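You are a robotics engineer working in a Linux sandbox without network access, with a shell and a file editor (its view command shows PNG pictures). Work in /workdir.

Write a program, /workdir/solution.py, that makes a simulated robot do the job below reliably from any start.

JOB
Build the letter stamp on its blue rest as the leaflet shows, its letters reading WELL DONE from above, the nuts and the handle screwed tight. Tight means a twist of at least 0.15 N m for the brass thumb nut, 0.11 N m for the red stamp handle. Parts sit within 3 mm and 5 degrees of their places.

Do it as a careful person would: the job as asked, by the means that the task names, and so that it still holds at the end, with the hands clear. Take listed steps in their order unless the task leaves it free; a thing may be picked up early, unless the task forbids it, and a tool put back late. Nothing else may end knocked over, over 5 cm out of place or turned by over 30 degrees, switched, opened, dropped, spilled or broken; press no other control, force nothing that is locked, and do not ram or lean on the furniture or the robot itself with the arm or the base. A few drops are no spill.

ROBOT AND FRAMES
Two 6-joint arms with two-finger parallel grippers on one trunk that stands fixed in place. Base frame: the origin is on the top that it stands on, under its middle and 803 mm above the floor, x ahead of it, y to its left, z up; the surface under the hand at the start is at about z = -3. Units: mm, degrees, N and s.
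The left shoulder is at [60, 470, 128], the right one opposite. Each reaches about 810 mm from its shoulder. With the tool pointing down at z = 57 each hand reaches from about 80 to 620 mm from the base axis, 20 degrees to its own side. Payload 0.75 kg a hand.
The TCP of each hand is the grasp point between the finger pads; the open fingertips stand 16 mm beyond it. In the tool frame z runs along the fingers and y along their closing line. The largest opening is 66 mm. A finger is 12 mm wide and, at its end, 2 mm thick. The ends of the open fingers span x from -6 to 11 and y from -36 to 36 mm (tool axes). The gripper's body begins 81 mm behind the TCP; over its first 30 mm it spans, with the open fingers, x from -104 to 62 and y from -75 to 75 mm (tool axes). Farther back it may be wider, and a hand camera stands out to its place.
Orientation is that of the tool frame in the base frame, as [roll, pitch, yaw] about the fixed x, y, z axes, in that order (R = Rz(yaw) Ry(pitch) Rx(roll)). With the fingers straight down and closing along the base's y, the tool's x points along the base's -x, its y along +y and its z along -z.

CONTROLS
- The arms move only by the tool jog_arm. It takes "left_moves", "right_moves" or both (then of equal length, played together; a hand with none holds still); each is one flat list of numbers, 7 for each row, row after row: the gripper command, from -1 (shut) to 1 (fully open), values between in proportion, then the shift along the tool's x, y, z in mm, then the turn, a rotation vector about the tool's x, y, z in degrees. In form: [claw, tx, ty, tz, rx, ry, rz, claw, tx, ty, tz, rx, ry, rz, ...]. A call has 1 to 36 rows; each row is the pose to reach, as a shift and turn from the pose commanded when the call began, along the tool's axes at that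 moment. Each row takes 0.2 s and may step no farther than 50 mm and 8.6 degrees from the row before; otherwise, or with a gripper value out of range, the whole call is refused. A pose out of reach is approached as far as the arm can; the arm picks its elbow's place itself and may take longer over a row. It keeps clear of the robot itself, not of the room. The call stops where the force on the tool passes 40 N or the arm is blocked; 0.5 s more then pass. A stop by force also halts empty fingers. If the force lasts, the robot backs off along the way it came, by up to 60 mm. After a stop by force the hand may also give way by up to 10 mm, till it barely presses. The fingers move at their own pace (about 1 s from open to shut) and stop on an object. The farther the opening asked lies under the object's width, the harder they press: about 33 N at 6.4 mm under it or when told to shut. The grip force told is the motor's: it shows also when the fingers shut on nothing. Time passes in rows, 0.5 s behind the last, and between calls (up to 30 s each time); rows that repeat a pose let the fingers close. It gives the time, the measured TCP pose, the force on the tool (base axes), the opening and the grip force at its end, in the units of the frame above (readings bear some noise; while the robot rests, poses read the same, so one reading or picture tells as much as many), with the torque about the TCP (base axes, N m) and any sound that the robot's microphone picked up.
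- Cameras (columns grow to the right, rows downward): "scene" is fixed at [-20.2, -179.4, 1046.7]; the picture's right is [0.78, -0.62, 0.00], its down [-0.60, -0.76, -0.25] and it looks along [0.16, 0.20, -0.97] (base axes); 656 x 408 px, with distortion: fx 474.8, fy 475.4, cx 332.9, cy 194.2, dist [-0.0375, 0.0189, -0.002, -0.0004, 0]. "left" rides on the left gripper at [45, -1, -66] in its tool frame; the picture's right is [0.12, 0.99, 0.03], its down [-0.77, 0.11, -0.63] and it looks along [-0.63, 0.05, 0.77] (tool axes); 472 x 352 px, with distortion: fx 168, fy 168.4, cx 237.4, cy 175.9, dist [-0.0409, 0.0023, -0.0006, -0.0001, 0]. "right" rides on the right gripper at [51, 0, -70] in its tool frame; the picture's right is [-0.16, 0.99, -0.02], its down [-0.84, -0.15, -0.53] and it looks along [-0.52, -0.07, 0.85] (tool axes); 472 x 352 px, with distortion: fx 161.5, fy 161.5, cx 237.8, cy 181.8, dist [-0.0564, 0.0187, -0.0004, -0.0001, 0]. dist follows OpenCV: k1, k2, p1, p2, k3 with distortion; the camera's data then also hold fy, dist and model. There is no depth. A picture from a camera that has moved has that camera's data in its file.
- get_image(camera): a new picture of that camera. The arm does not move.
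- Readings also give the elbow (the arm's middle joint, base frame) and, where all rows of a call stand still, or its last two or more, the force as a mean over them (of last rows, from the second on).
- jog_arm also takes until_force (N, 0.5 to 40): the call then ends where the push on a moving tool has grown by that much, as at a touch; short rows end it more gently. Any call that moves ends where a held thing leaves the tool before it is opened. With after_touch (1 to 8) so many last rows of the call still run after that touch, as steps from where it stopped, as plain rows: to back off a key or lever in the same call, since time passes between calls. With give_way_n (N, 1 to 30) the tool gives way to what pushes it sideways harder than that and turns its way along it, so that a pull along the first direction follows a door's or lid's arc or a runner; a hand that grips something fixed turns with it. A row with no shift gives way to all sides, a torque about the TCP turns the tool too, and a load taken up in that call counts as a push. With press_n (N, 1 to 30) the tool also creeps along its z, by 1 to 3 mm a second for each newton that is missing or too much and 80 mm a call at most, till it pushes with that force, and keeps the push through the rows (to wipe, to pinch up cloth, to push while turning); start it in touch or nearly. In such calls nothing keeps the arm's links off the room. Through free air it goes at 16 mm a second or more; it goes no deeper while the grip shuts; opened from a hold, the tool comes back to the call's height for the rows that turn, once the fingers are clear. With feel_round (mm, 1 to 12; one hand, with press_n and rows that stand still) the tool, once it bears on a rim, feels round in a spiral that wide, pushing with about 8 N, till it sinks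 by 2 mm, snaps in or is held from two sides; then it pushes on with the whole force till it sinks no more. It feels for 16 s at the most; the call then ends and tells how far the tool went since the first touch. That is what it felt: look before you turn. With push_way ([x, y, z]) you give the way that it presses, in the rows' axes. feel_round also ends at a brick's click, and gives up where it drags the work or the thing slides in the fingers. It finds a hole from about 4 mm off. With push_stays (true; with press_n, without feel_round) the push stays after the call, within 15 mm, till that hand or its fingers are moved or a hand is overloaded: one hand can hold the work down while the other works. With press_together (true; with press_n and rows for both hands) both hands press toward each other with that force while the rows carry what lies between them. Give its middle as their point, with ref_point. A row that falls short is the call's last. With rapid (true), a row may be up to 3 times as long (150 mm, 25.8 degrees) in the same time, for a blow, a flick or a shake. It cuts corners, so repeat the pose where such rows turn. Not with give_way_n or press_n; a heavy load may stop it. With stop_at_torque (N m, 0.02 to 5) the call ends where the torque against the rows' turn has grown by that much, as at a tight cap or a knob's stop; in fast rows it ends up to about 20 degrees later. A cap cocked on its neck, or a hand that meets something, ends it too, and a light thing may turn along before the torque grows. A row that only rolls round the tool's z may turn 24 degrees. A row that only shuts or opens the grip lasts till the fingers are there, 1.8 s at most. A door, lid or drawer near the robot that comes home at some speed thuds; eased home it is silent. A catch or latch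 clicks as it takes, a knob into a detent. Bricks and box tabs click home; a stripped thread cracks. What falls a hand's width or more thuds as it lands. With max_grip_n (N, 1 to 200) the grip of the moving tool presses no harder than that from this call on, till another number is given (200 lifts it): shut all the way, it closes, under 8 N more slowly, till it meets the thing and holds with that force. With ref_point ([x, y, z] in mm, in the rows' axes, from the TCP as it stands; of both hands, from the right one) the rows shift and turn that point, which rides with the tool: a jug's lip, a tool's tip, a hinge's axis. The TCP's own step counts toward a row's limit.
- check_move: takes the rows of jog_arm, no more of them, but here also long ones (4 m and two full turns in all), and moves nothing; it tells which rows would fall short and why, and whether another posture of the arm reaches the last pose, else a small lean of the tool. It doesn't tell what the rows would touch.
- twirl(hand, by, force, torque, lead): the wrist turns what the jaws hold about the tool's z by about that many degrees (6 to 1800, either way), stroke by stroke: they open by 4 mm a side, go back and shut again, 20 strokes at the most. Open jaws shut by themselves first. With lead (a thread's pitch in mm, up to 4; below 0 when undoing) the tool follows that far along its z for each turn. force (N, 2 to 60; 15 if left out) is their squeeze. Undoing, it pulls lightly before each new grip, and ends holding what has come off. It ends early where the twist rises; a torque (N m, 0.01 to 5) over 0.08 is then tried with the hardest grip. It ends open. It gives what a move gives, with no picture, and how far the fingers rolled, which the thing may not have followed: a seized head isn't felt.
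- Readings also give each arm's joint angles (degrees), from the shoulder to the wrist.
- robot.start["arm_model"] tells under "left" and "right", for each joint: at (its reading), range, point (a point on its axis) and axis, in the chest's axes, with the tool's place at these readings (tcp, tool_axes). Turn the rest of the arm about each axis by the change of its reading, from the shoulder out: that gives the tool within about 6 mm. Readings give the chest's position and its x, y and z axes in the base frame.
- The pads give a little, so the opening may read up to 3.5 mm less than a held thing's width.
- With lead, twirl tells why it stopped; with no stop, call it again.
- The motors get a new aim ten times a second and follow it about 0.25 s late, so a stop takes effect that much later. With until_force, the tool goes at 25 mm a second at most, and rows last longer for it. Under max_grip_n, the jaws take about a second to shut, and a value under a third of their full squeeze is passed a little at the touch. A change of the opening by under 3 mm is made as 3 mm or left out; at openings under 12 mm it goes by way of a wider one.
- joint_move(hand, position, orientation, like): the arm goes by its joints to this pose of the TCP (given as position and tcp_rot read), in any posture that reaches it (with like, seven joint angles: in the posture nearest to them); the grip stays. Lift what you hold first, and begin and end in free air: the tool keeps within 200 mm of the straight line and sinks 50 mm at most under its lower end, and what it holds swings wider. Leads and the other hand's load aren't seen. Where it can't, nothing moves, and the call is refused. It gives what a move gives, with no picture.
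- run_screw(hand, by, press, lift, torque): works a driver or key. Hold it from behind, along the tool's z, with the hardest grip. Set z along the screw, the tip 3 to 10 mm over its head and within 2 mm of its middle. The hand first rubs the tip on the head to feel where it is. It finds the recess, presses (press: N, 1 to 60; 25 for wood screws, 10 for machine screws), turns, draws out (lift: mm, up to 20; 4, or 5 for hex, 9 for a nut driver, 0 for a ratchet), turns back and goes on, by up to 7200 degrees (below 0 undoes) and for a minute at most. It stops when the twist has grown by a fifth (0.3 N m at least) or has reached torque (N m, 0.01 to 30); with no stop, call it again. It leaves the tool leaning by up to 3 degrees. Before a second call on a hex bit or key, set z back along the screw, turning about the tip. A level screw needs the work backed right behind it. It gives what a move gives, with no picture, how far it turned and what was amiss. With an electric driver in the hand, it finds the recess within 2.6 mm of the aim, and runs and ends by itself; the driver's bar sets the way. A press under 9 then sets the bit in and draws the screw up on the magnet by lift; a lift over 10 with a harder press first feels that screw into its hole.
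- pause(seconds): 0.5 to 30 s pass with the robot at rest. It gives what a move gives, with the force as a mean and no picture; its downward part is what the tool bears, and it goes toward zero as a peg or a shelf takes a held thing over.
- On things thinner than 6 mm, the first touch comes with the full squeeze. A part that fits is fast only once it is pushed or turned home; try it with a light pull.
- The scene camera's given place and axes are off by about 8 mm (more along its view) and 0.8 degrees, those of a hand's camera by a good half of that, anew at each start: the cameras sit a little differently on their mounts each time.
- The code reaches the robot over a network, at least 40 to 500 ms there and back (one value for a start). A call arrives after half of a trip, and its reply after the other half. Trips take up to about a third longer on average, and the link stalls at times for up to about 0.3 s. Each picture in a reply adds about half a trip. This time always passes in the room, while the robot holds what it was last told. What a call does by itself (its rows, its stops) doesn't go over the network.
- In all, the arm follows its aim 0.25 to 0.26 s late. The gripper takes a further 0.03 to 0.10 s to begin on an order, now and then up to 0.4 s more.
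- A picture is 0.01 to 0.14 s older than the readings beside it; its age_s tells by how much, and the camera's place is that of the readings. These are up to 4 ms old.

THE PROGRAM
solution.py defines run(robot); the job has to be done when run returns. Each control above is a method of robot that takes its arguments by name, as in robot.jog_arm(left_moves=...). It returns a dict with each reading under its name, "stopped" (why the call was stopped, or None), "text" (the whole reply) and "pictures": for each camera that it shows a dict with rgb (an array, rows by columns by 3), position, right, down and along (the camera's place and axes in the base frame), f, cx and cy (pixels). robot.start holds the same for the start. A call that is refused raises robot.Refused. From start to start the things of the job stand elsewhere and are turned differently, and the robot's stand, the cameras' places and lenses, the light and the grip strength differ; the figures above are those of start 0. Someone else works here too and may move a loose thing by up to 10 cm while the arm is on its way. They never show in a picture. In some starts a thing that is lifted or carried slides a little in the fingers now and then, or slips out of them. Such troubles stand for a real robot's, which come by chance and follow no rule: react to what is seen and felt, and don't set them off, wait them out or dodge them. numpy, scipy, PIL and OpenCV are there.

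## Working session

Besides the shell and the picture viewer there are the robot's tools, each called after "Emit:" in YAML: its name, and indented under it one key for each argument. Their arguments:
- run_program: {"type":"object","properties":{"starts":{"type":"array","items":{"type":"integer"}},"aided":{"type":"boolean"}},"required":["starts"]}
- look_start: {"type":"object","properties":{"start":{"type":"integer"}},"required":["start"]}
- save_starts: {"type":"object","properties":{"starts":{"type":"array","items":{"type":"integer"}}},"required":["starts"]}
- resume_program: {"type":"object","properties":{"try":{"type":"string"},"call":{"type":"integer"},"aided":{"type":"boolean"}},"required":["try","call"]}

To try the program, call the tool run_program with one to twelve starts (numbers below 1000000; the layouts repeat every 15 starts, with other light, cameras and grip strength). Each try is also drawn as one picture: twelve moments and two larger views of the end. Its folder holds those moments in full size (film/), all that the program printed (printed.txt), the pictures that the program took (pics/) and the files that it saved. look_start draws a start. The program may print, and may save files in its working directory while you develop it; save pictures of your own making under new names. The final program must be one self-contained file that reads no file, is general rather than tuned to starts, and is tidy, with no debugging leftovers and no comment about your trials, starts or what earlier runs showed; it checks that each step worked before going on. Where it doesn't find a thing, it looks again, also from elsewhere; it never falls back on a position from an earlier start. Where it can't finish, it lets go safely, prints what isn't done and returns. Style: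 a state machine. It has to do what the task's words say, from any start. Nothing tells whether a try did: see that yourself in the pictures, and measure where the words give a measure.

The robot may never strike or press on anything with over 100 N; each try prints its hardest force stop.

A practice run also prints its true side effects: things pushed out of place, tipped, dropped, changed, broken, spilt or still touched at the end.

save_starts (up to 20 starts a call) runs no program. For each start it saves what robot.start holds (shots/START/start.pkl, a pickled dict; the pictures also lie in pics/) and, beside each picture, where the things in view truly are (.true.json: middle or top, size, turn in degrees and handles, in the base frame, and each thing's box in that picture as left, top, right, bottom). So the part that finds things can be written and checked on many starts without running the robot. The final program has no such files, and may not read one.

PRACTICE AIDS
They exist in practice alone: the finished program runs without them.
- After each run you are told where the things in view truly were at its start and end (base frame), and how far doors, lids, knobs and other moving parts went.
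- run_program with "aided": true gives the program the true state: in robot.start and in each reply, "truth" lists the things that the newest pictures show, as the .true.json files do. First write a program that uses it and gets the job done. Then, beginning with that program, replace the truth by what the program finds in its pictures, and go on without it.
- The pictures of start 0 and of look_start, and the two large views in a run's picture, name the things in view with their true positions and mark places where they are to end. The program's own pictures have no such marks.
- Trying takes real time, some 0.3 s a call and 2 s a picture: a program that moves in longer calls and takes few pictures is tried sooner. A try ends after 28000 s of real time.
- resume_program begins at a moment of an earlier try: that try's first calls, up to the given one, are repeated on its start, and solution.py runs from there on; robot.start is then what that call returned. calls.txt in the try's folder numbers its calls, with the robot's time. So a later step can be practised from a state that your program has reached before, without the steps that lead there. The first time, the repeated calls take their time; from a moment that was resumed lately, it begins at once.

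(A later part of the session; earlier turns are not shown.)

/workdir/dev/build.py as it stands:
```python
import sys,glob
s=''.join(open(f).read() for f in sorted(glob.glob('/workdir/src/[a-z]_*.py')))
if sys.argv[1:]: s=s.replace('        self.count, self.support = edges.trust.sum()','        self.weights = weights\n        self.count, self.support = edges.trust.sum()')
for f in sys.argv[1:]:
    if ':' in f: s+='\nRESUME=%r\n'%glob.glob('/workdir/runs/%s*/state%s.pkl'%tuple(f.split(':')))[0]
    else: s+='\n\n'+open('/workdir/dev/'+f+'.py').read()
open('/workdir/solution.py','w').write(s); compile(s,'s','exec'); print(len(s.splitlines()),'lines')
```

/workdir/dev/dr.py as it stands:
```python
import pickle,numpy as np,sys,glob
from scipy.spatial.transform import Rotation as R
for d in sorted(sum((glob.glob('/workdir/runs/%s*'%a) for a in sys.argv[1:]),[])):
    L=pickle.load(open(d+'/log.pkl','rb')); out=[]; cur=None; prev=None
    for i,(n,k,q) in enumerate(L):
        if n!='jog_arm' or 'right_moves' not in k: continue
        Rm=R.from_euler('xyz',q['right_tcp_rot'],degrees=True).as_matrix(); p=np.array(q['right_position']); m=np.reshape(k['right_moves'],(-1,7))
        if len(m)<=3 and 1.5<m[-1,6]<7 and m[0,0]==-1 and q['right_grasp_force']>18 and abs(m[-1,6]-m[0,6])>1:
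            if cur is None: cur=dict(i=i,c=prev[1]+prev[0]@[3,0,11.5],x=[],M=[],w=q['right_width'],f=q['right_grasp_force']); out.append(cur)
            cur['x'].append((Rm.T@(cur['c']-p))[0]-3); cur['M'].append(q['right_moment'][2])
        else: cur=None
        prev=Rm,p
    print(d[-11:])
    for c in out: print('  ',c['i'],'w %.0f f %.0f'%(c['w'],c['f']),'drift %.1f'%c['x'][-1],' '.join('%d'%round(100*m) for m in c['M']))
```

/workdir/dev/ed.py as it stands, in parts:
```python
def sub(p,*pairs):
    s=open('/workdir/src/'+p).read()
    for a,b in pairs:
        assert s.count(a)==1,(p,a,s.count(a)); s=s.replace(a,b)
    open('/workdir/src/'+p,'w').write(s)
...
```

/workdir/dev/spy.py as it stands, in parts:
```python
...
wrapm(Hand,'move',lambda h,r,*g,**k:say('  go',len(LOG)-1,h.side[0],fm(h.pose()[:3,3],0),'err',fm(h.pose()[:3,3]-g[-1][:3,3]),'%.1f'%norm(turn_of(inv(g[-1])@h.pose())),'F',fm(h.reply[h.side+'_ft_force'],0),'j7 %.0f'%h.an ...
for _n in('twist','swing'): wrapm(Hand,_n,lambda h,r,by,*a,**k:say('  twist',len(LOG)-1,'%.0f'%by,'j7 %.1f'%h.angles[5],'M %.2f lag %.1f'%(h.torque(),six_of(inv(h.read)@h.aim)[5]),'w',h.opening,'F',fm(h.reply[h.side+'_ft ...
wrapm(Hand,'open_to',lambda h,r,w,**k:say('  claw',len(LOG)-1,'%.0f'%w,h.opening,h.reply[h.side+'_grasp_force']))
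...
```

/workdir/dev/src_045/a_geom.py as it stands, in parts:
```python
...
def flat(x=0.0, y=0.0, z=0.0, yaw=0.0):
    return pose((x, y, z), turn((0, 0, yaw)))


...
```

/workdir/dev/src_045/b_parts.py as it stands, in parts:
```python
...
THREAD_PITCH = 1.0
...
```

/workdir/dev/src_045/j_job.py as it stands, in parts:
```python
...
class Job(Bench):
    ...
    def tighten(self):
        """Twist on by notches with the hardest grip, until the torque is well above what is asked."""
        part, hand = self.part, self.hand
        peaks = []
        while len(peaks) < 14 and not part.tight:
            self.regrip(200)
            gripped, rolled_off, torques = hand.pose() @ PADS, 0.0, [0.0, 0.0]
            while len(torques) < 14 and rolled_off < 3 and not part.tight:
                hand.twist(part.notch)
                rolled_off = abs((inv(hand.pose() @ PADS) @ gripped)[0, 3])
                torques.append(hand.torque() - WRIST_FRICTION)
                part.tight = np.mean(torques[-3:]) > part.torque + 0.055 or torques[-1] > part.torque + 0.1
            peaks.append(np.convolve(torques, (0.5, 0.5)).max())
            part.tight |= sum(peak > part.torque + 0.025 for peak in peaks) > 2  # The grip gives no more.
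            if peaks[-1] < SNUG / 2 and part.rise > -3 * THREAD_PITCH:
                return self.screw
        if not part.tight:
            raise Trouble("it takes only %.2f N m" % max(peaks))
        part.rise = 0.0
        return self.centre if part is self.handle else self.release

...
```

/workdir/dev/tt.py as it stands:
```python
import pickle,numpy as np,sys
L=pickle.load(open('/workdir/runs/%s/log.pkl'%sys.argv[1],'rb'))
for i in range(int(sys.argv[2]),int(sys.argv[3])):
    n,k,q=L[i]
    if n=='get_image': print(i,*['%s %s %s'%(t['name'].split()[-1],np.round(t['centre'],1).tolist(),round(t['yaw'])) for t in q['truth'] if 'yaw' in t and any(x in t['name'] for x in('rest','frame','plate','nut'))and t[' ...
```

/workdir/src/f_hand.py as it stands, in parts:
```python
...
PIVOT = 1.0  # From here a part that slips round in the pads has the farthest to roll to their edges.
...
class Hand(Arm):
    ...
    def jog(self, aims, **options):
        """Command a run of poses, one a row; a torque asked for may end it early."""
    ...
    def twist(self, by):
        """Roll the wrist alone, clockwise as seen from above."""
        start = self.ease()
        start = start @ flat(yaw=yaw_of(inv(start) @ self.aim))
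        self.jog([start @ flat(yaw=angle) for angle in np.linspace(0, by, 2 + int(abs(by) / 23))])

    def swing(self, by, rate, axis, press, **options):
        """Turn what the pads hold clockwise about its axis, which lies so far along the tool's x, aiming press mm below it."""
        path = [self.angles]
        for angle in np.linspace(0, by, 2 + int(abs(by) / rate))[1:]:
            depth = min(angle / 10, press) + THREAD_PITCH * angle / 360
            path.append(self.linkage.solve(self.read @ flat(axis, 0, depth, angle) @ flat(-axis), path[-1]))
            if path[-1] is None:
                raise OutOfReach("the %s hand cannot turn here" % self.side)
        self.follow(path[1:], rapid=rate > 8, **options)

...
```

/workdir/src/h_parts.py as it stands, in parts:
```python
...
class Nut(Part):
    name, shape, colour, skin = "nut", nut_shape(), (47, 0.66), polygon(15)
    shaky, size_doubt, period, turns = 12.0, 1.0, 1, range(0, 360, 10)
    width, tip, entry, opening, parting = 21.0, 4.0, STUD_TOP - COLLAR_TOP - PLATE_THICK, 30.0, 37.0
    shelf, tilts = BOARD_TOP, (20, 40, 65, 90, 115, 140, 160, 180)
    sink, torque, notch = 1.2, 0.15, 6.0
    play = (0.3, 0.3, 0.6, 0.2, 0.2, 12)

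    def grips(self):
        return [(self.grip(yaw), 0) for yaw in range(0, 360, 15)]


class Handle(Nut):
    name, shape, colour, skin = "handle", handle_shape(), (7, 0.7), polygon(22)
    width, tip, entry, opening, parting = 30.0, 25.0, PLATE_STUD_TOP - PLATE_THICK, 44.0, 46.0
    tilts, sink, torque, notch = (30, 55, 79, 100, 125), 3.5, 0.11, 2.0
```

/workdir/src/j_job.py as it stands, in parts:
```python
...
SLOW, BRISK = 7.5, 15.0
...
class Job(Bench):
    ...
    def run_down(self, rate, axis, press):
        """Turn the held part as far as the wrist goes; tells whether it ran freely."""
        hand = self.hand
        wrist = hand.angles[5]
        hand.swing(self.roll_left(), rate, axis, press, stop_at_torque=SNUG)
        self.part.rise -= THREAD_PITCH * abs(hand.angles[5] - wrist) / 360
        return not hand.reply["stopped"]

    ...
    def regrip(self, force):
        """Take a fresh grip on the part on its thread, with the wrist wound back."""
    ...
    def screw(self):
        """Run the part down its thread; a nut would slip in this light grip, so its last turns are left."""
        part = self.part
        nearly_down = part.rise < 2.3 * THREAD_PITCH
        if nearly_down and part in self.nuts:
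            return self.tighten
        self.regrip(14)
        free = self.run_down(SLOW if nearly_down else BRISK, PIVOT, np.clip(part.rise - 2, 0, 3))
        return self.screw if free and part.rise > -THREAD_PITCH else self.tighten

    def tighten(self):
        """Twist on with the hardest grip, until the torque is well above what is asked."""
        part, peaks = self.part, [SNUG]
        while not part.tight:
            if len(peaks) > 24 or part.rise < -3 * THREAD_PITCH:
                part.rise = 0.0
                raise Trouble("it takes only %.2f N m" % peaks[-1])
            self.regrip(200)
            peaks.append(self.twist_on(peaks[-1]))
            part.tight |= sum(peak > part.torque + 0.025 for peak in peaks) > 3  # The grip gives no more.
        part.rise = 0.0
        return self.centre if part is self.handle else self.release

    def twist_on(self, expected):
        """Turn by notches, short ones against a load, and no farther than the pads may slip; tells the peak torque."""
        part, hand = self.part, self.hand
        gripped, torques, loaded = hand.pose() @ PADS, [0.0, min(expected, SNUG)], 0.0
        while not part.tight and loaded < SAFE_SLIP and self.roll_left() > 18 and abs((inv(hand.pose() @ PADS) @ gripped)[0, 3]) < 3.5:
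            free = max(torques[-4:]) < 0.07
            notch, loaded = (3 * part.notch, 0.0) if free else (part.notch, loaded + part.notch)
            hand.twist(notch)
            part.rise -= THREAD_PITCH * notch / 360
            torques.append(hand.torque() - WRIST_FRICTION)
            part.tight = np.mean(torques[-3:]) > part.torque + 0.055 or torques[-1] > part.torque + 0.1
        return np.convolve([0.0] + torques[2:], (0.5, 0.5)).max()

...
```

Emit:
run_program:
  starts: [83,80,76,64,85,86,87,88]
  aided: true

```text
start 83: the program ran to its end; ended at 1742 s after 1098 calls; force stops 0; side effects: word nut is still touched; picture: runs/050_start83/film.png
truly, at the start (base frame, mm): blue stamp rest middle [190.0, 16.0, 4.0], turned -70.0 degrees; white letter frame middle [69.0, -238.0, 28.0], turned 105.0 degrees; red letter block middle [16.0, 183.0, 14.0], turned 85.0 degrees; yellow letter block middle [75.0, 327.0, 14.0], turned -6.0 degrees; green letter block middle [72.0, 290.0, 14.0], turned 177.0 degrees; green letter block middle [62.0, 179.0, 14.0], turned -10.0 degrees; blue letter block middle [69.0, 253.0, 14.0], turned 85.0 degrees; orange letter block middle [65.0, 216.0, 14.0], turned -179.0 degrees; purple letter block middle [29.0, 331.0, 14.0], turned -2.0 degrees; yellow letter block middle [23.0, 257.0, 14.0], turned -9.0 degrees; brown back plate middle [141.0, -213.0, 18.0], turned 107.0 degrees; brass thumb nut middle [-3.0, -200.0, 7.0], turned 52.0 degrees; brass thumb nut middle [36.0, -317.0, 7.0], turned -167.0 degrees; red stamp handle middle [12.0, -254.0, 21.0], turned -16.0 degrees; pink stamp middle [398.0, -571.0, 13.0], turned -69.0 degrees; cream stamp middle [367.0, -576.0, 13.0], turned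 117.0 degrees
truly, at the end (base frame, mm): blue stamp rest middle [189.0, 15.0, 4.0], turned -71.0 degrees; white letter frame middle [190.0, 15.0, 27.0], turned 109.0 degrees; red letter block middle [195.0, 47.0, 17.0], turned -72.0 degrees; yellow letter block middle [201.0, 29.0, 17.0], turned -71.0 degrees; green letter block middle [208.0, 11.0, 17.0], turned -72.0 degrees; green letter block middle [214.0, -8.0, 17.0], turned -71.0 degrees; blue letter block middle [165.0, 37.0, 17.0], turned -71.0 degrees; orange letter block middle [171.0, 19.0, 17.0], turned 109.0 degrees; purple letter block middle [178.0, 1.0, 17.0], turned -71.0 degrees; yellow letter block middle [184.0, -18.0, 17.0], turned -71.0 degrees; brown back plate middle [189.0, 15.0, 36.0], turned 108.0 degrees; brass thumb nut middle [207.0, -38.0, 43.0], turned -177.0 degrees; brass thumb nut middle [172.0, 68.0, 43.0], turned -16.0 degrees; red stamp handle middle [12.0, -254.0, 21.0], turned -16.0 degrees; blank white sheet middle [285.0, 341.0, -6.0], its own corners [[204.0, 440.0, -4.0], [219.0, 231.0, -3.0], [366.0, 242.0, -6.0], [351.0, 451.0, -6.0]], 100% lying open; stamp parts board middle [83.0, -234.0, 2.0], turned -74.0 degrees
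truly, parts that move: red ink pad lid turns from 0 (shut) to 178 (open) degrees: -0 at the start, -0 to -0 on the way, -0 at the end
372 nut: the frame is not in its place
478 nut: the frame is not in its place
579 nut: the nut is not in its place
650 nut: the frame is not in its place
726 refound (1.1 -0.4 0.0) 1.1
1098 nut: it takes only 0.21 N m
bot))
         ~~~~~^^^^^^^^^^^^
  File "solution.py", line 1990, in begin
    else: J[0]=Job(spy); J[0].run(J[0].get_bearings)
                         ~~~~~~~~^^^^^^^^^^^^^^^^^^^
  File "solution.py", line 1450, in run
    state = state()
  File "solution.py", line 2028, in recover
    if sum(p.troubles for p in j.parts)>=5: raise KeyboardInterrupt('too many troubles')
                                            ^^^^^^^^^^^^^^^^^^^^^^^^^^^^^^^^^^^^^^^^^^^^
KeyboardInterrupt: too many troubles

calls 1099 pics 243 (3038 185) real 3295 cpu 74

start 80: the program ran to its end; ended at 1613 s after 901 calls; force stops 0; side effects: none; picture: runs/050_start80/film.png
truly, at the start (base frame, mm): blue stamp rest middle [157.0, -57.0, 8.0], turned -99.0 degrees; white letter frame middle [74.0, -257.0, 34.0], turned 90.0 degrees; red letter block middle [95.0, 230.0, 19.0], turned 89.0 degrees; yellow letter block middle [89.0, 110.0, 19.0], turned -9.0 degrees; green letter block middle [39.0, 113.0, 19.0], turned 87.0 degrees; green letter block middle [91.0, 150.0, 19.0], turned -88.0 degrees; blue letter block middle [43.0, 193.0, 19.0], turned -9.0 degrees; orange letter block middle [48.0, 273.0, 19.0], turned 175.0 degrees; purple letter block middle [93.0, 190.0, 19.0], turned 0.0 degrees; yellow letter block middle [98.0, 270.0, 19.0], turned 177.0 degrees; brown back plate middle [156.0, -267.0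, 23.0], turned 100.0 degrees; brass thumb nut middle [-2.0, -199.0, 11.0], turned -157.0 degrees; brass thumb nut middle [-1.0, -319.0, 11.0], turned -112.0 degrees; red stamp handle middle [-2.0, -259.0, 27.0], turned -37.0 degrees; letter stamp leaflet middle [488.0, -52.0, 123.0], turned -84.0 degrees; red ink pad lid middle [436.0, 342.0, 8.0], turned to -0.0 degrees (shut 0.0, open 178.0)
truly, at the end (base frame, mm): blue stamp rest middle [156.0, -57.0, 8.0], turned -99.0 degrees; white letter frame middle [156.0, -56.0, 32.0], turned 80.0 degrees; red letter block middle [179.0, -29.0, 21.0], turned -100.0 degrees; yellow letter block middle [134.0, -84.0, 22.0], turned -101.0 degrees; green letter block middle [171.0, -69.0, 22.0], turned -99.0 degrees; green letter block middle [167.0, -90.0, 22.0], turned -100.0 degrees; blue letter block middle [145.0, -23.0, 21.0], turned -100.0 degrees; orange letter block middle [141.0, -43.0, 22.0], turned -100.0 degrees; purple letter block middle [137.0, -64.0, 22.0], turned -100.0 degrees; yellow letter block middle [174.0, -49.0, 22.0], turned -100.0 degrees; brown back plate middle [156.0, -55.0, 43.0], turned 80.0 degrees; brass thumb nut middle [146.0, -116.0, 50.0], turned 23.0 degrees; brass thumb nut middle [167.0, 3.0, 50.0], turned 80.0 degrees; red stamp handle middle [156.0, -55.0, 66.0], turned 75.0 degrees; blank white sheet middle [308.0, 299.0, -3.0], its own corners [[228.0, 399.0, -1.0], [240.0, 190.0, 0.0], [387.0, 198.0, -3.0], [376.0, 408.0, -3.0]], 100% lying open; stamped sheet middle [327.0, -375.0, -3.0], its own corners [[231.0, -267.0, -1.0], [222.0, -479.0, -3.0], [427.0, -485.0, 0.0], [430.0, -270.0, -3.0]], 100% lying open
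truly, parts that move: red ink pad lid turns from 0 (shut) to 178 (open) degrees: -0 at the start, -0 to -0 on the way, -0 at the end
534 refound (0.6 0.2 0.3) 2.9
892 refound (-0.8 -0.2 -0.7) 2.1
901 The stamp is built.
calls 902 pics 187 (2842 182) real 3080 cpu 57

start 76: the program ran to its end; ended at 1360 s after 911 calls; force stops 0; side effects: none; picture: runs/050_start76/film.png
truly, at the start (base frame, mm): blue stamp rest middle [217.0, -26.0, 7.0], turned -96.0 degrees; white letter frame middle [77.0, -248.0, 33.0], turned 101.0 degrees; red letter block middle [88.0, 172.0, 18.0], turned 8.0 degrees; yellow letter block middle [85.0, 210.0, 18.0], turned 95.0 degrees; green letter block middle [37.0, 206.0, 18.0], turned 95.0 degrees; green letter block middle [82.0, 249.0, 18.0], turned -173.0 degrees; blue letter block middle [78.0, 288.0, 18.0], turned 95.0 degrees; orange letter block middle [30.0, 283.0, 18.0], turned 95.0 degrees; purple letter block middle [92.0, 133.0, 18.0], turned 179.0 degrees; yellow letter block middle [43.0, 129.0, 18.0], turned 178.0 degrees; brown back plate middle [156.0, -233.0, 22.0], turned 101.0 degrees; brass thumb nut middle [5.0, -203.0, 10.0], turned 5.0 degrees; brass thumb nut middle [27.0, -317.0, 10.0], turned 67.0 degrees; red stamp handle middle [21.0, -272.0, 25.0], turned 81.0 degrees; red ink pad lid middle [446.0, 346.0, 9.0], turned to -0.0 degrees (shut 0.0, open 178.0); blank white sheet middle [283.0, 326.0, -3.0], its own corners [[197.0, 421.0, -1.0], [222.0, 213.0, 0.0], [369.0, 231.0, -3.0], [344.0, 439.0, -3.0]], 100% lying open
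truly, at the end (base frame, mm): blue stamp rest middle [216.0, -26.0, 7.0], turned -96.0 degrees; white letter frame middle [216.0, -26.0, 31.0], turned 83.0 degrees; red letter block middle [236.0, 2.0, 20.0], turned -97.0 degrees; yellow letter block middle [233.0, -18.0, 20.0], turned -97.0 degrees; green letter block middle [229.0, -58.0, 21.0], turned -96.0 degrees; green letter block middle [231.0, -38.0, 21.0], turned -97.0 degrees; blue letter block middle [203.0, 6.0, 20.0], turned -97.0 degrees; orange letter block middle [201.0, -14.0, 20.0], turned 83.0 degrees; purple letter block middle [198.0, -34.0, 21.0], turned 84.0 degrees; yellow letter block middle [196.0, -54.0, 21.0], turned -96.0 degrees; brown back plate middle [215.0, -25.0, 41.0], turned 83.0 degrees; brass thumb nut middle [209.0, -84.0, 48.0], turned -82.0 degrees; brass thumb nut middle [223.0, 32.0, 48.0], turned 3.0 degrees; red stamp handle middle [215.0, -25.0, 63.0], turned -141.0 degrees; blank white sheet middle [283.0, 326.0, -3.0], its own corners [[197.0, 421.0, -1.0], [222.0, 213.0, 0.0], [369.0, 231.0, -3.0], [344.0, 439.0, -3.0]], 100% lying open; stamped sheet middle [347.0, -344.0, -3.0], its own corners [[244.0, -243.0, -1.0], [250.0, -456.0, -3.0], [454.0, -448.0, 0.0], [443.0, -233.0, -3.0]], 100% lying open
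truly, parts that move: red ink pad lid turns from 0 (shut) to 178 (open) degrees: -0 at the start, -0 to -0 on the way, -0 at the end
539 refound (1.1 0.1 0.5) 1.7
902 refound (0.1 0.3 -0.4) 2.5
911 The stamp is built.
calls 912 pics 185 (2550 136) real 2747 cpu 59

start 64: the program ran to its end; ended at 740 s after 404 calls; force stops 0; side effects: the hand isn't clear of word frame; picture: runs/050_start64/film.png
truly, at the start (base frame, mm): blue stamp rest middle [143.0, 28.0, 1.0], turned -103.0 degrees; white letter frame middle [89.0, -247.0, 26.0], turned 100.0 degrees; red letter block middle [84.0, 323.0, 11.0], turned -93.0 degrees; yellow letter block middle [40.0, 245.0, 11.0], turned 0.0 degrees; green letter block middle [92.0, 171.0, 11.0], turned -179.0 degrees; green letter block middle [86.0, 285.0, 11.0], turned 93.0 degrees; blue letter block middle [88.0, 247.0, 11.0], turned -3.0 degrees; orange letter block middle [37.0, 321.0, 11.0], turned -173.0 degrees; purple letter block middle [90.0, 209.0, 11.0], turned 96.0 degrees; yellow letter block middle [44.0, 169.0, 11.0], turned -85.0 degrees; brown back plate middle [183.0, -229.0, 16.0], turned -88.0 degrees; brass thumb nut middle [12.0, -223.0, 4.0], turned 142.0 degrees; brass thumb nut middle [32.0, -316.0, 4.0], turned -5.0 degrees; red stamp handle middle [34.0, -265.0, 19.0], turned -174.0 degrees; cream stamp middle [389.0, -520.0, 10.0], turned 104.0 degrees; cream stamp cap middle [389.0, -520.0, -4.0], turned 104.0 degrees
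truly, at the end (base frame, mm): blue stamp rest middle [143.0, 28.0, 1.0], turned -103.0 degrees; white letter frame middle [112.0, 57.0, 24.0], turned 20.0 degrees; red letter block middle [146.0, 53.0, 15.0], turned -160.0 degrees; yellow letter block middle [127.0, 47.0, 13.0], turned -160.0 degrees; green letter block middle [90.0, 34.0, 8.0], turned -160.0 degrees; green letter block middle [109.0, 40.0, 12.0], turned -160.0 degrees; blue letter block middle [136.0, 83.0, 21.0], turned -160.0 degrees; orange letter block middle [116.0, 77.0, 18.0], turned 20.0 degrees; purple letter block middle [98.0, 70.0, 16.0], turned 20.0 degrees; yellow letter block middle [79.0, 63.0, 14.0], turned -160.0 degrees; brown back plate middle [111.0, 53.0, 35.0], turned -160.0 degrees; brass thumb nut middle [165.0, 71.0, 53.0], turned 68.0 degrees; brass thumb nut middle [32.0, -316.0, 4.0], turned -5.0 degrees; red stamp handle middle [34.0, -265.0, 19.0], turned -174.0 degrees; blank white sheet middle [289.0, 328.0, -9.0], its own corners [[205.0, 426.0, -7.0], [225.0, 217.0, -6.0], [372.0, 231.0, -9.0], [352.0, 440.0, -9.0]], 100% lying open; pink letter block middle [42.0, 209.0, 11.0], turned -88.0 degrees
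truly, parts that move: red ink pad lid turns from 0 (shut) to 178 (open) degrees: -0 at the start, -0 to -0 on the way, -0 at the end
347 nut: the frame is not in its place
367 frame: the fingers did not get down beside it
379 frame: it is no longer where it lay
391 frame: it is no longer where it lay
404 frame: it is no longer where it lay
bot))
         ~~~~~^^^^^^^^^^^^
  File "solution.py", line 1990, in begin
    else: J[0]=Job(spy); J[0].run(J[0].get_bearings)
                         ~~~~~~~~^^^^^^^^^^^^^^^^^^^
  File "solution.py", line 1450, in run
    state = state()
  File "solution.py", line 2028, in recover
    if sum(p.troubles for p in j.parts)>=5: raise KeyboardInterrupt('too many troubles')
                                            ^^^^^^^^^^^^^^^^^^^^^^^^^^^^^^^^^^^^^^^^^^^^
KeyboardInterrupt: too many troubles

calls 405 pics 154 (933 106) real 1082 cpu 42

start 85: the program ran to its end; ended at 1330 s after 882 calls; force stops 0; side effects: none; picture: runs/050_start85/film.png
truly, at the start (base frame, mm): blue stamp rest middle [144.0, -52.0, 2.0], turned -93.0 degrees; white letter frame middle [67.0, -244.0, 27.0], turned 89.0 degrees; red letter block middle [123.0, 171.0, 12.0], turned 9.0 degrees; yellow letter block middle [61.0, 279.0, 12.0], turned 1.0 degrees; green letter block middle [127.0, 133.0, 12.0], turned 97.0 degrees; green letter block middle [118.0, 209.0, 12.0], turned -170.0 degrees; blue letter block middle [113.0, 247.0, 12.0], turned 97.0 degrees; orange letter block middle [80.0, 127.0, 12.0], turned 97.0 degrees; purple letter block middle [108.0, 285.0, 12.0], turned 5.0 degrees; yellow letter block middle [70.0, 203.0, 12.0], turned 12.0 degrees; brown back plate middle [169.0, -259.0, 16.0],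 turned 101.0 degrees; brass thumb nut middle [11.0, -186.0, 5.0], turned -157.0 degrees; brass thumb nut middle [-1.0, -313.0, 5.0], turned 23.0 degrees; red stamp handle middle [-3.0, -255.0, 20.0], turned 167.0 degrees; cream stamp middle [403.0, -577.0, 10.0], turned 79.0 degrees; cream stamp cap middle [403.0, -577.0, -4.0], turned 79.0 degrees
truly, at the end (base frame, mm): blue stamp rest middle [144.0, -54.0, 2.0], turned -93.0 degrees; white letter frame middle [144.0, -54.0, 25.0], turned 86.0 degrees; red letter block middle [162.0, -26.0, 15.0], turned -94.0 degrees; yellow letter block middle [161.0, -45.0, 15.0], turned -92.0 degrees; green letter block middle [158.0, -85.0, 15.0], turned -94.0 degrees; green letter block middle [159.0, -65.0, 15.0], turned -94.0 degrees; blue letter block middle [129.0, -24.0, 15.0], turned -94.0 degrees; orange letter block middle [128.0, -43.0, 15.0], turned 86.0 degrees; purple letter block middle [126.0, -63.0, 15.0], turned -93.0 degrees; yellow letter block middle [125.0, -83.0, 15.0], turned -93.0 degrees; brown back plate middle [143.0, -53.0, 35.0], turned 86.0 degrees; brass thumb nut middle [147.0, 3.0, 42.0], turned -131.0 degrees; brass thumb nut middle [140.0, -112.0, 43.0], turned 68.0 degrees; red stamp handle middle [143.0, -53.0, 57.0], turned 38.0 degrees; blank white sheet middle [307.0, 286.0, -9.0], its own corners [[226.0, 386.0, -6.0], [240.0, 176.0, -5.0], [387.0, 186.0, -9.0], [374.0, 395.0, -9.0]], 100% lying open; stamped sheet middle [331.0, -387.0, -9.0], its own corners [[234.0, -280.0, -6.0], [228.0, -493.0, -9.0], [433.0, -497.0, -5.0], [434.0, -282.0, -9.0]], 100% lying open
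truly, parts that move: red ink pad lid turns from 0 (shut) to 178 (open) degrees: -0 at the start, -0 to -0 on the way, -0 at the end
539 refound (1.4 -0.8 0.4) 1.3
873 refound (-0.3 0.0 -0.2) 2.1
882 The stamp is built.
calls 883 pics 187 (2274 137) real 2472 cpu 60

start 86: the program ran to its end; ended at 1519 s after 948 calls; force stops 0; side effects: none; picture: runs/050_start86/film.png
truly, at the start (base frame, mm): blue stamp rest middle [161.0, -4.0, 5.0], turned -84.0 degrees; white letter frame middle [85.0, -243.0, 30.0], turned 79.0 degrees; red letter block middle [80.0, 196.0, 15.0], turned -105.0 degrees; yellow letter block middle [92.0, 270.0, 15.0], turned -15.0 degrees; green letter block middle [27.0, 166.0, 15.0], turned 74.0 degrees; green letter block middle [52.0, 315.0, 15.0], turned -7.0 degrees; blue letter block middle [99.0, 307.0, 15.0], turned -106.0 degrees; orange letter block middle [40.0, 241.0, 15.0], turned -5.0 degrees; purple letter block middle [73.0, 159.0, 15.0], turned -7.0 degrees; yellow letter block middle [86.0, 233.0, 15.0], turned 80.0 degrees; brown back plate middle [173.0, -262.0, 19.0], turned 83.0 degrees; brass thumb nut middle [37.0, -176.0, 8.0], turned 41.0 degrees; brass thumb nut middle [26.0, -275.0, 8.0], turned -29.0 degrees; red stamp handle middle [26.0, -232.0, 23.0], turned 6.0 degrees; cream stamp middle [453.0, -513.0, 14.0], turned 99.0 degrees; cream stamp cap middle [453.0, -513.0, 0.0], turned 99.0 degrees
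truly, at the end (base frame, mm): blue stamp rest middle [161.0, -4.0, 5.0], turned -85.0 degrees; white letter frame middle [161.0, -3.0, 28.0], turned 95.0 degrees; red letter block middle [174.0, 27.0, 18.0], turned -85.0 degrees; yellow letter block middle [147.0, -35.0, 18.0], turned -85.0 degrees; green letter block middle [180.0, -31.0, 18.0], turned -85.0 degrees; green letter block middle [178.0, -12.0, 18.0], turned -85.0 degrees; blue letter block middle [143.0, 24.0, 18.0], turned -85.0 degrees; orange letter block middle [144.0, 5.0, 18.0], turned 95.0 degrees; purple letter block middle [146.0, -15.0, 18.0], turned -86.0 degrees; yellow letter block middle [176.0, 8.0, 18.0], turned -85.0 degrees; brown back plate middle [160.0, -3.0, 38.0], turned 95.0 degrees; brass thumb nut middle [166.0, -60.0, 45.0], turned -137.0 degrees; brass thumb nut middle [156.0, 53.0, 44.0], turned -138.0 degrees; red stamp handle middle [160.0, -2.0, 59.0], turned -177.0 degrees; blank white sheet middle [299.0, 353.0, -5.0], its own corners [[217.0, 451.0, -3.0], [234.0, 242.0, -2.0], [381.0, 254.0, -5.0], [365.0, 463.0, -5.0]], 100% lying open; stamped sheet middle [335.0, -320.0, -5.0], its own corners [[237.0, -215.0, -3.0], [234.0, -427.0, -5.0], [438.0, -427.0, -2.0], [436.0, -212.0, -5.0]], 100% lying open
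truly, parts that move: violet ink pad lid turns from 0 (shut) to 178 (open) degrees: -0 at the start, -0 to -0 on the way, -0 at the end; red ink pad lid turns from 0 (shut) to 178 (open) degrees: -0 at the start, -0 to -0 on the way, -0 at the end
551 refound (0.2 -0.0 0.5) 3.2
939 refound (-0.9 0.3 -0.3) 2.9
948 The stamp is built.
calls 949 pics 203 (2641 161) real 2867 cpu 64

start 87: the program ran to its end; ended at 1241 s after 852 calls; force stops 0; side effects: none; picture: runs/050_start87/film.png
truly, at the start (base frame, mm): blue stamp rest middle [195.0, -54.0, 10.0], turned -98.0 degrees; white letter frame middle [64.0, -262.0, 35.0], turned 104.0 degrees; red letter block middle [129.0, 203.0, 21.0], turned -80.0 degrees; green letter block middle [131.0, 165.0, 21.0], turned 94.0 degrees; green letter block middle [86.0, 124.0, 21.0], turned 10.0 degrees; blue letter block middle [126.0, 241.0, 21.0], turned 100.0 degrees; orange letter block middle [124.0, 279.0, 21.0], turned 94.0 degrees; purple letter block middle [81.0, 200.0, 21.0], turned 97.0 degrees; yellow letter block middle [133.0, 127.0, 21.0], turned 9.0 degrees; brown back plate middle [143.0, -259.0, 25.0], turned 99.0 degrees; brass thumb nut middle [-5.0, -213.0, 13.0], turned 0.0 degrees; brass thumb nut middle [11.0, -327.0, 13.0], turned -51.0 degrees; red stamp handle middle [3.0, -270.0, 28.0], turned 87.0 degrees; red ink pad lid middle [509.0, 266.0, 12.0], turned to -0.0 degrees (shut 0.0, open 178.0); red ink pad middle [510.0, 265.0, 5.0], turned -78.0 degrees; desk lamp middle [543.0, 525.0, 227.0], turned -95.0 degrees
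truly, at the end (base frame, mm): blue stamp rest middle [195.0, -55.0, 10.0], turned -98.0 degrees; white letter frame middle [195.0, -55.0, 33.0], turned 82.0 degrees; red letter block middle [216.0, -28.0, 23.0], turned -99.0 degrees; yellow letter block middle [213.0, -48.0, 23.0], turned -98.0 degrees; green letter block middle [207.0, -87.0, 23.0], turned -98.0 degrees; green letter block middle [210.0, -67.0, 23.0], turned -99.0 degrees; blue letter block middle [183.0, -23.0, 23.0], turned -99.0 degrees; orange letter block middle [180.0, -43.0, 23.0], turned 81.0 degrees; purple letter block middle [177.0, -63.0, 23.0], turned 81.0 degrees; yellow letter block middle [174.0, -83.0, 23.0], turned -98.0 degrees; brown back plate middle [194.0, -54.0, 44.0], turned 81.0 degrees; brass thumb nut middle [187.0, -112.0, 51.0], turned 67.0 degrees; brass thumb nut middle [203.0, 2.0, 50.0], turned 87.0 degrees; red stamp handle middle [194.0, -54.0, 65.0], turned 11.0 degrees; blank white sheet middle [332.0, 292.0, 0.0], its own corners [[262.0, 399.0, 2.0], [255.0, 189.0, 3.0], [403.0, 185.0, 0.0], [410.0, 395.0, 0.0]], 100% lying open; stamped sheet middle [294.0, -380.0, 0.0], its own corners [[208.0, -265.0, 2.0], [181.0, -476.0, 0.0], [385.0, -499.0, 3.0], [406.0, -285.0, 0.0]], 100% lying open
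truly, parts that move: red ink pad lid turns from 0 (shut) to 178 (open) degrees: -0 at the start, -0 to -0 on the way, -0 at the end; violet ink pad lid turns from 0 (shut) to 178 (open) degrees: -0 at the start, -0 to -0 on the way, -0 at the end
500 refound (1.1 -0.4 0.1) 2.0
843 refound (-0.5 -0.3 -0.4) 1.0
852 The stamp is built.
calls 853 pics 178 (2199 121) real 2380 cpu 58

start 88: the program ran to its end; ended at 1402 s after 875 calls; force stops 0; side effects: none; picture: runs/050_start88/film.png
truly, at the start (base frame, mm): blue stamp rest middle [202.0, -59.0, 2.0], turned -103.0 degrees; white letter frame middle [58.0, -262.0, 28.0], turned 81.0 degrees; red letter block middle [146.0, 236.0, 12.0], turned -6.0 degrees; yellow letter block middle [106.0, 285.0, 12.0], turned 78.0 degrees; green letter block middle [129.0, 159.0, 12.0], turned -107.0 degrees; green letter block middle [89.0, 208.0, 12.0], turned 174.0 degrees; blue letter block middle [137.0, 197.0, 12.0], turned -19.0 degrees; orange letter block middle [72.0, 131.0, 12.0], turned 78.0 degrees; purple letter block middle [154.0, 275.0, 12.0], turned -103.0 degrees; yellow letter block middle [121.0, 120.0, 12.0], turned 164.0 degrees; brown back plate middle [144.0, -272.0, 17.0], turned 92.0 degrees; brass thumb nut middle [5.0, -191.0, 5.0], turned 68.0 degrees; brass thumb nut middle [-3.0, -309.0, 5.0], turned -102.0 degrees; red stamp handle middle [1.0, -250.0, 20.0], turned 171.0 degrees; red ink pad lid middle [462.0, 304.0, 2.0], turned to -0.0 degrees (shut 0.0, open 178.0); red ink pad middle [462.0, 303.0, -4.0], turned -118.0 degrees
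truly, at the end (base frame, mm): blue stamp rest middle [202.0, -59.0, 2.0], turned -103.0 degrees; white letter frame middle [202.0, -59.0, 26.0], turned 76.0 degrees; red letter block middle [225.0, -33.0, 15.0], turned -104.0 degrees; yellow letter block middle [221.0, -53.0, 15.0], turned -104.0 degrees; green letter block middle [216.0, -73.0, 15.0], turned -103.0 degrees; green letter block middle [211.0, -93.0, 15.0], turned -104.0 degrees; blue letter block middle [193.0, -25.0, 15.0], turned -104.0 degrees; orange letter block middle [188.0, -45.0, 15.0], turned 76.0 degrees; purple letter block middle [183.0, -65.0, 15.0], turned -104.0 degrees; yellow letter block middle [178.0, -85.0, 15.0], turned -104.0 degrees; brown back plate middle [201.0, -58.0, 36.0], turned 76.0 degrees; brass thumb nut middle [188.0, -116.0, 44.0], turned 70.0 degrees; brass thumb nut middle [216.0, -1.0, 43.0], turned -74.0 degrees; red stamp handle middle [201.0, -57.0, 59.0], turned 60.0 degrees; blank white sheet middle [307.0, 285.0, -9.0], its own corners [[232.0, 389.0, -7.0], [234.0, 179.0, -6.0], [382.0, 181.0, -9.0], [380.0, 391.0, -9.0]], 100% lying open; stamped sheet middle [296.0, -389.0, -9.0], its own corners [[205.0, -277.0, -7.0], [187.0, -488.0, -9.0], [391.0, -503.0, -6.0], [404.0, -289.0, -9.0]], 100% lying open
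truly, parts that move: red ink pad lid turns from 0 (shut) to 178 (open) degrees: -0 at the start, -0 to -0 on the way, -0 at the end
497 refound (3.1 -5.0 4.4) 3.5
866 refound (-0.3 -0.1 0.2) 0.8
875 The stamp is built.
calls 876 pics 193 (2544 159) real 2764 cpu 60
```

```bash
cd /workdir && awk '/SEAT nut/{f=1} f' runs/050_start64/say.txt | cut -c1-230 | sed -n 1,48p; python dev/tt.py 050_start64 328 370 | cut -c1-150
```

```text
SEAT nut t=580 s=0.987
  go 310 r (152 78 70) err (0.8 -0.7 -0.2) 0.3 F (1 3 1) j7 -156
 look 311 nu:52/0.88/0.6 re:149/0.73/1.7 st:140/0.71/2.6 pl:123/0.76/1.6m0.5 hand (-4.0 -0.0 -20.7) 0.0 off (0.5 1.0 13.8) fz (0.2 -0.1 -0.0)
  go 312 r (153 79 68) err (1.2 0.0 0.8) 0.3 F (0 2 3) j7 -156
  go 313 r (152 79 66) err (0.2 -0.2 -0.1) 0.0 F (-0 -5 -0) j7 -156
  go 314 r (151 80 63) err (-0.3 0.8 3.9) 0.3 F (0 1 8) j7 -156
 look 315 nu:53/0.91/0.8 re:152/0.71/1.5 st:149/0.68/1.1 pl:109/0.79/1.5 hand (-3.9 -0.0 -20.7) 0.0 off (-0.4 0.2 7.6) fz (0.2 -0.1 -0.0)
  twist 317 324 j7 167.3 M 0.06 lag 0.6 w 20.9 F (1 6 2) (1.0 -2.7 27.0)
 look 318 nu:53/0.84/0.8 re:154/0.74/1.7 st:145/0.59/1.4 st:146/0.58/1.4 pl:105/0.76/1.9 hand (-3.8 -0.0 -20.6) 0.0 off (-0.3 0.6 6.1) fz (0.3 -0.1 -0.0)
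SCREW nut t=597 s=0.987
TIGHTEN nut t=597 s=0.987
  claw 319 37 36.9 0.1
  twist 322 -322 j7 -154.4 M 0.00 lag -0.3 w 36.9 F (0 4 -0) (1.1 -2.4 29.3)
 look 323 re:146/0.73/1.5 st:159/0.67/1.3 nu:64/0.86/0.6 pl:127/0.77/1.3 off (-0.0 0.1 6.5) fz (0.2 0.0 -0.0)
  go 324 r (154 83 62) err (1.0 0.1 1.8) 0.4 F (-1 -7 -0) j7 -155
  go 325 r (154 84 61) err (1.2 0.9 0.8) 0.4 F (-2 -7 -2) j7 -155
  go 326 r (154 84 61) err (1.2 0.9 0.8) 0.4 F (-0 -5 -0) j7 -155
  claw 327 0 20.9 26.9
  twist 328 6 j7 -149.5 M 0.03 lag 0.8 w 20.9 F (-1 -5 -3) (0.1 -0.5 29.1)
  twist 329 6 j7 -143.3 M 0.00 lag 0.7 w 20.9 F (0 2 -2) (0.1 -0.5 28.9)
  twist 330 6 j7 -137.2 M 0.07 lag 0.5 w 20.9 F (0 -2 -4) (0.2 -0.9 28.4)
  twist 331 6 j7 -131.4 M 0.04 lag 0.7 w 20.9 F (0 -3 -2) (0.1 -1.0 28.8)
  twist 332 18 j7 -113.5 M 0.06 lag 0.8 w 20.9 F (0 -6 -3) (0.3 -0.6 29.7)
  twist 333 18 j7 -95.5 M 0.03 lag 0.7 w 20.9 F (0 2 -2) (0.4 -0.3 29.3)
  twist 334 18 j7 -77.3 M 0.03 lag 0.6 w 20.9 F (-1 -1 -2) (0.4 -0.5 30.8)
  twist 335 18 j7 -59.5 M 0.05 lag 0.8 w 20.9 F (0 -6 -2) (0.5 -0.4 32.0)
  twist 336 18 j7 -41.5 M -0.04 lag 0.7 w 20.9 F (-0 -1 -2) (0.4 -0.4 34.1)
  twist 337 18 j7 -23.4 M 0.00 lag 0.6 w 20.9 F (1 -1 -1) (0.2 -0.1 35.8)
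  twist 338 18 j7 -5.3 M 0.05 lag 0.4 w 20.9 F (1 3 -1) (1.4 -0.6 35.8)
  twist 339 18 j7 12.3 M 0.05 lag 0.7 w 20.9 F (-0 -1 -2) (2.6 -1.4 35.6)
  twist 340 18 j7 30.2 M 0.06 lag 0.7 w 20.9 F (0 -1 -3) (3.9 -1.9 35.4)
  twist 341 18 j7 48.4 M 0.02 lag 0.5 w 20.9 F (-1 -5 -4) (4.7 -2.2 36.0)
  twist 342 18 j7 66.3 M 0.04 lag 0.5 w 20.9 F (-1 -7 -4) (5.5 -2.7 36.6)
  twist 343 18 j7 84.2 M 0.06 lag 0.6 w 20.9 F (1 -1 0) (6.8 -2.4 36.1)
  claw 344 37 36.9 0.2
  go 346 r (152 84 82) err (-0.7 1.5 4.1) 0.4 F (1 8 0) j7 -154
 look 347 re:204/0.49/1.5 re:203/0.49/1.2 st:155/0.30/6.5 st:180/0.28/5.1 nu:62/0.21/1.2m0.3 nu:56/0.22/1.0m0.4 MISSING ['frame', 'nut'] off (0.0 0.0 5.8) fz (0.1 0.0 -0.0)
!! nut: the frame is not in its place
RECOVER nut t=640 s=0.987
  claw 348 37 36.9 0.1
  go 349 r (151 85 108) err (0.2 0.2 0.3) 0.1 F (-2 -9 -1) j7 -154
SNAP 349
FIND frame
  go 351 r (157 28 128) err (1.2 -0.5 -2.1) 0.1 F (1 5 0) j7 82
 look 352 | guess 0.24@122,58 0.18@96,44 0.15@164,88 | guess 0.24@122,58 0.18@96,44 0.15@164,88
  go 353 r (140 0 128) err (-0.0 0.0 -2.3) 0.4 F (1 6 -1) j7 83
 look 354 | guess 0.21@111,54 0.18@127,64 0.15@137,-114 | guess 0.21@111,54 0.18@127,64 0.15@137,-114
  go 355 r (131 45 116) err (1.1 -0.2 0.7) 0.2 F (-1 -6 -1) j7 145
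347 rest [143.0, 28.0, 1.0] -103 frame [116.0, 56.0, 25.0] 27 plate [116.0, 53.0, 36.0] -153 nut [165.0, 77.0, 54.0] 75
352 rest [143.0, 28.0, 1.0] -103 frame [116.0, 56.0, 25.0] 27 plate [116.0, 53.0, 36.0] -153 nut [165.0, 77.0, 54.0] 75
354 rest [143.0, 28.0, 1.0] -103 frame [116.0, 56.0, 25.0] 27 plate [116.0, 53.0, 36.0] -153 nut [165.0, 77.0, 54.0] 75
356 rest [143.0, 28.0, 1.0] -103 frame [116.0, 56.0, 25.0] 27 plate [116.0, 53.0, 36.0] -153 nut [165.0, 77.0, 54.0] 75
358 rest [143.0, 28.0, 1.0] -103 frame [116.0, 56.0, 25.0] 27 plate [116.0, 53.0, 36.0] -153 nut [165.0, 77.0, 54.0] 75
359 rest [143.0, 28.0, 1.0] -103 frame [116.0, 56.0, 25.0] 27 plate [116.0, 53.0, 36.0] -153 nut [165.0, 77.0, 54.0] 75
360 rest [143.0, 28.0, 1.0] -103 frame [116.0, 56.0, 25.0] 27 plate [116.0, 53.0, 36.0] -153 nut [165.0, 77.0, 54.0] 75
362 rest [143.0, 28.0, 1.0] -103 frame [116.0, 56.0, 25.0] 27 plate [116.0, 53.0, 36.0] -153 nut [165.0, 77.0, 54.0] 75
365 rest [143.0, 28.0, 1.0] -103 frame [112.0, 58.0, 26.0] 26 plate [109.0, 56.0, 37.0] -154 nut [157.0, 81.0, 61.0] 75
367 rest [143.0, 28.0, 1.0] -103 frame [109.0, 59.0, 25.0] 20 plate [106.0, 57.0, 35.0] -160 nut [157.0, 76.0, 60.0] 69
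```

```bash
cd /workdir && python dev/dr.py 050_start83 | cut -c1-120; grep -n -B2 "not in its place" runs/050_start83/say.txt | cut -c1-230
```

```text
050_start83
   359 w 21 f 26 drift 1.2 0 2 1 3
   456 w 21 f 26 drift 0.4 6 1 4 0
   516 w 21 f 26 drift 0.5 5 2 4 4
   551 w 20 f 26 drift -1.2 13 13 13 19 24 26
   563 w 21 f 26 drift -3.5 19 23 8 12
   572 w 21 f 26 drift 4.2 22 20 18 13 5
   607 w 21 f 26 drift 4.2 5 22 22 15 12 9
   619 w 21 f 26 drift -4.8 3 1 14 18 17
   631 w 21 f 26 drift 3.7 2 -3 12 24 22 17
   642 w 21 f 26 drift 1.2 9 3 5 23 28 20
   696 w 21 f 26 drift 3.2 14 12 0 11 23 27
   710 w 21 f 26 drift -0.4 15 7 2 1 21 31
   759 w 21 f 26 drift -0.0 1 7 1 4
   883 w 21 f 26 drift -0.2 10 7 6 12 10 10
   895 w 21 f 26 drift -0.2 12 13 12 9 5 9
   906 w 21 f 27 drift 0.0 6 4 12 11 7 9
   918 w 20 f 26 drift 0.2 12 14 15 10 12 13
   929 w 21 f 26 drift -0.3 3 8 9 7
   934 w 20 f 26 drift -0.6 8 12 7 9 8 7
   946 w 21 f 26 drift -0.2 16 11 14 15 12 12
   957 w 21 f 26 drift 0.1 13 16 12 17 12 14
   968 w 21 f 26 drift 0.3 7 17 14 14 13 14
   980 w 21 f 26 drift 0.4 5 11 15 12 16 12
   992 w 20 f 26 drift 0.4 14 14 15 16 17 14
   1003 w 21 f 26 drift -0.4 10 15 11 12 18 17
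   1014 w 21 f 26 drift 0.1 15 15 18 20 15 17
   1025 w 21 f 26 drift 0.8 13 15 19 18 19 21
   1036 w 21 f 26 drift -0.4 14 15 10 2 14 19
   1046 w 20 f 26 drift -0.2 20 20 17 20 17 21
   1057 w 21 f 26 drift 1.9 21 23 22 16 10 6
   1070 w 21 f 26 drift 1.5 9 14 24 24 21 24
   1081 w 21 f 26 drift 0.1 18 21 8 1 7 19
   1093 w 21 f 26 drift 1.2 18 27 22 22 10 8
484-  twist 371 -150 j7 -153.8 M -0.04 lag -0.4 w 37.1 F (2 5 1) (-0.5 -2.3 29.8)
485- look 372 re:212/0.69/1.4 st:72/0.29/4.1 st:72/0.30/3.5 nu:67/0.35/1.6 nu:67/0.35/2.1 MISSING ['frame', 'nut'] off (0.0 0.0 6.0) fz (-0.0 -0.0 -0.1)
486:!! nut: the frame is not in its place
--
596-  twist 477 -294 j7 -153.9 M -0.02 lag -0.3 w 37.4 F (0 -2 0) (0.9 -3.1 29.2)
597- look 478 re:273/0.71/2.0 st:127/0.33/4.8 st:128/0.34/3.7 nu:64/0.82/7.0 nu:64/0.82/7.0 MISSING ['frame', 'nut'] off (-0.0 0.0 0.7) fz (0.1 -0.0 -0.1)
598:!! nut: the frame is not in its place
--
707-  twist 578 -30 j7 -153.2 M -0.02 lag -0.2 w 37.1 F (-0 2 -0) (-4.6 -1.1 23.2)
708- look 579 re:199/0.68/1.2 st:67/0.72/5.1 st:92/0.76/6.0 nu:60/0.42/4.7m0.5 nu:66/0.43/4.0m0.5 pl:62/0.67/2.7 MISSING ['nut'] off (0.0 0.0 0.0) fz (0.1 -0.3 0.0)
709:!! nut: the nut is not in its place
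--
789-  twist 649 -35 j7 -153.0 M 0.03 lag -0.2 w 37.1 F (1 6 0) (-1.2 -1.1 28.1)
790- look 650 re:241/0.65/1.4 st:104/0.78/7.1 st:95/0.75/7.7 nu:66/0.40/3.0m0.2 nu:65/0.41/2.8m0.2 MISSING ['frame', 'nut'] off (0.0 0.0 5.5) fz (0.0 0.0 0.0)
791:!! nut: the frame is not in its place
```

```bash
cd /workdir && grep -n "nearly_down\|def wind" src/*.py | head; python - <<'E'
exec(open('/workdir/dev/ed.py').read())
sub('f_hand.py',
('''    def swing(self, by''','''    def wind(self, by, press):
        """Turn the command on about the pivot, down the thread and press mm more."""
        steps = np.linspace(0, 1, 2 + int(by / 8))[1:]
        self.jog([self.aim @ flat(PIVOT, 0, share * (press + THREAD_PITCH * by / 360), share * by) @ flat(-PIVOT) for share in steps])

    def swing(self, by'''))
sub('h_parts.py',
('''    sink, torque, notch = 1.2, 0.15, 6.0
''','''    sink, torque, notch, last_turns = 1.2, 0.15, 6.0, 2.3
'''),
('''    tilts, sink, torque, notch = (30, 55, 79, 100, 125), 3.5, 0.11, 2.0''','''    tilts, sink, torque, notch, last_turns = (30, 55, 79, 100, 125), 3.5, 0.11, 2.0, -1.0'''))
sub('j_job.py',
('''        nearly_down = part.rise < 2.3 * THREAD_PITCH
        if nearly_down and part in self.nuts:
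            return self.tighten
        self.regrip(14)
        free = self.run_down(SLOW if nearly_down else BRISK, PIVOT, np.clip(part.rise - 2, 0, 3))
        return self.screw if free and part.rise > -THREAD_PITCH else self.tighten
''','''        if part.placed and part.rise < part.last_turns * THREAD_PITCH:
            return self.tighten
        self.regrip(14)
        free = self.run_down(BRISK if part.rise > 2.3 * THREAD_PITCH else SLOW, PIVOT, np.clip(part.rise - 2, 0, 3))
        return self.screw if free else self.tighten
'''),
('len(peaks) > 24','len(peaks) > 30'),
('for peak in peaks) > 3','for peak in peaks) > 2'),
('''            hand.twist(notch)
''','''            hand.wind(notch, 1.0 if len(torques) == 2 else 0.0)
'''))
E
sed -i "s/for _n in('twist','swing')/for _n in('twist','swing','wind')/" dev/spy.py; grep -B1 "GRASP nut" runs/050_start83/say.txt runs/050_start64/say.txt | grep -v "^--" | cut -c1-120; ls runs/050_start83 runs/050_start64 | grep state | tr '\n' ' '
```

```text
src/j_job.py:361:        nearly_down = part.rise < 2.3 * THREAD_PITCH
src/j_job.py:362:        if nearly_down and part in self.nuts:
src/j_job.py:365:        free = self.run_down(SLOW if nearly_down else BRISK, PIVOT, np.clip(part.rise - 2, 0, 3))
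runs/050_start83/say.txt-SNAP 332
runs/050_start83/say.txt:GRASP nut t=652 s=0.957
runs/050_start83/say.txt- look 590 re:141/0.74/1.5 st:109/0.61/7.9 st:112/0.63/6.1 nu:53/0.76/2.0 MISSING ['frame'] off 
runs/050_start83/say.txt:GRASP nut t=1078 s=0.957
runs/050_start83/say.txt-SNAP 727
runs/050_start83/say.txt:GRASP nut t=1282 s=0.956
runs/050_start64/say.txt-SNAP 300
runs/050_start64/say.txt:GRASP nut t=554 s=0.986
state114.pkl state139.pkl state165.pkl state189.pkl state202.pkl state229.pkl state23.pkl state253.pkl state280.pkl state300.pkl state349.pkl state369.pkl state381.pkl state393.pkl state69.pkl state92.pkl state111.pkl state140.pkl state164.pkl state190.pkl state214.pkl state23.pkl state241.pkl state257.pkl state282.pkl state311.pkl state332.pkl state374.pkl state403.pkl state480.pkl state508.pkl state581.pkl state63.pkl state652.pkl state681.pkl state726.pkl state727.pkl state98.pkl 
```

```bash
cd /workdir && grep -n "last_turns\|def wind\|hand.wind" src/*.py && python dev/build.py spy stop2 050_start83:332
```

```text
src/f_hand.py:186:    def wind(self, by, press):
src/h_parts.py:149:    sink, torque, notch, last_turns = 1.2, 0.15, 6.0, 2.3
src/h_parts.py:159:    tilts, sink, torque, notch, last_turns = (30, 55, 79, 100, 125), 3.5, 0.11, 2.0, -1.0
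src/j_job.py:361:        if part.placed and part.rise < part.last_turns * THREAD_PITCH:
src/j_job.py:387:            hand.wind(notch, 1.0 if len(torques) == 2 else 0.0)
2036 lines
```

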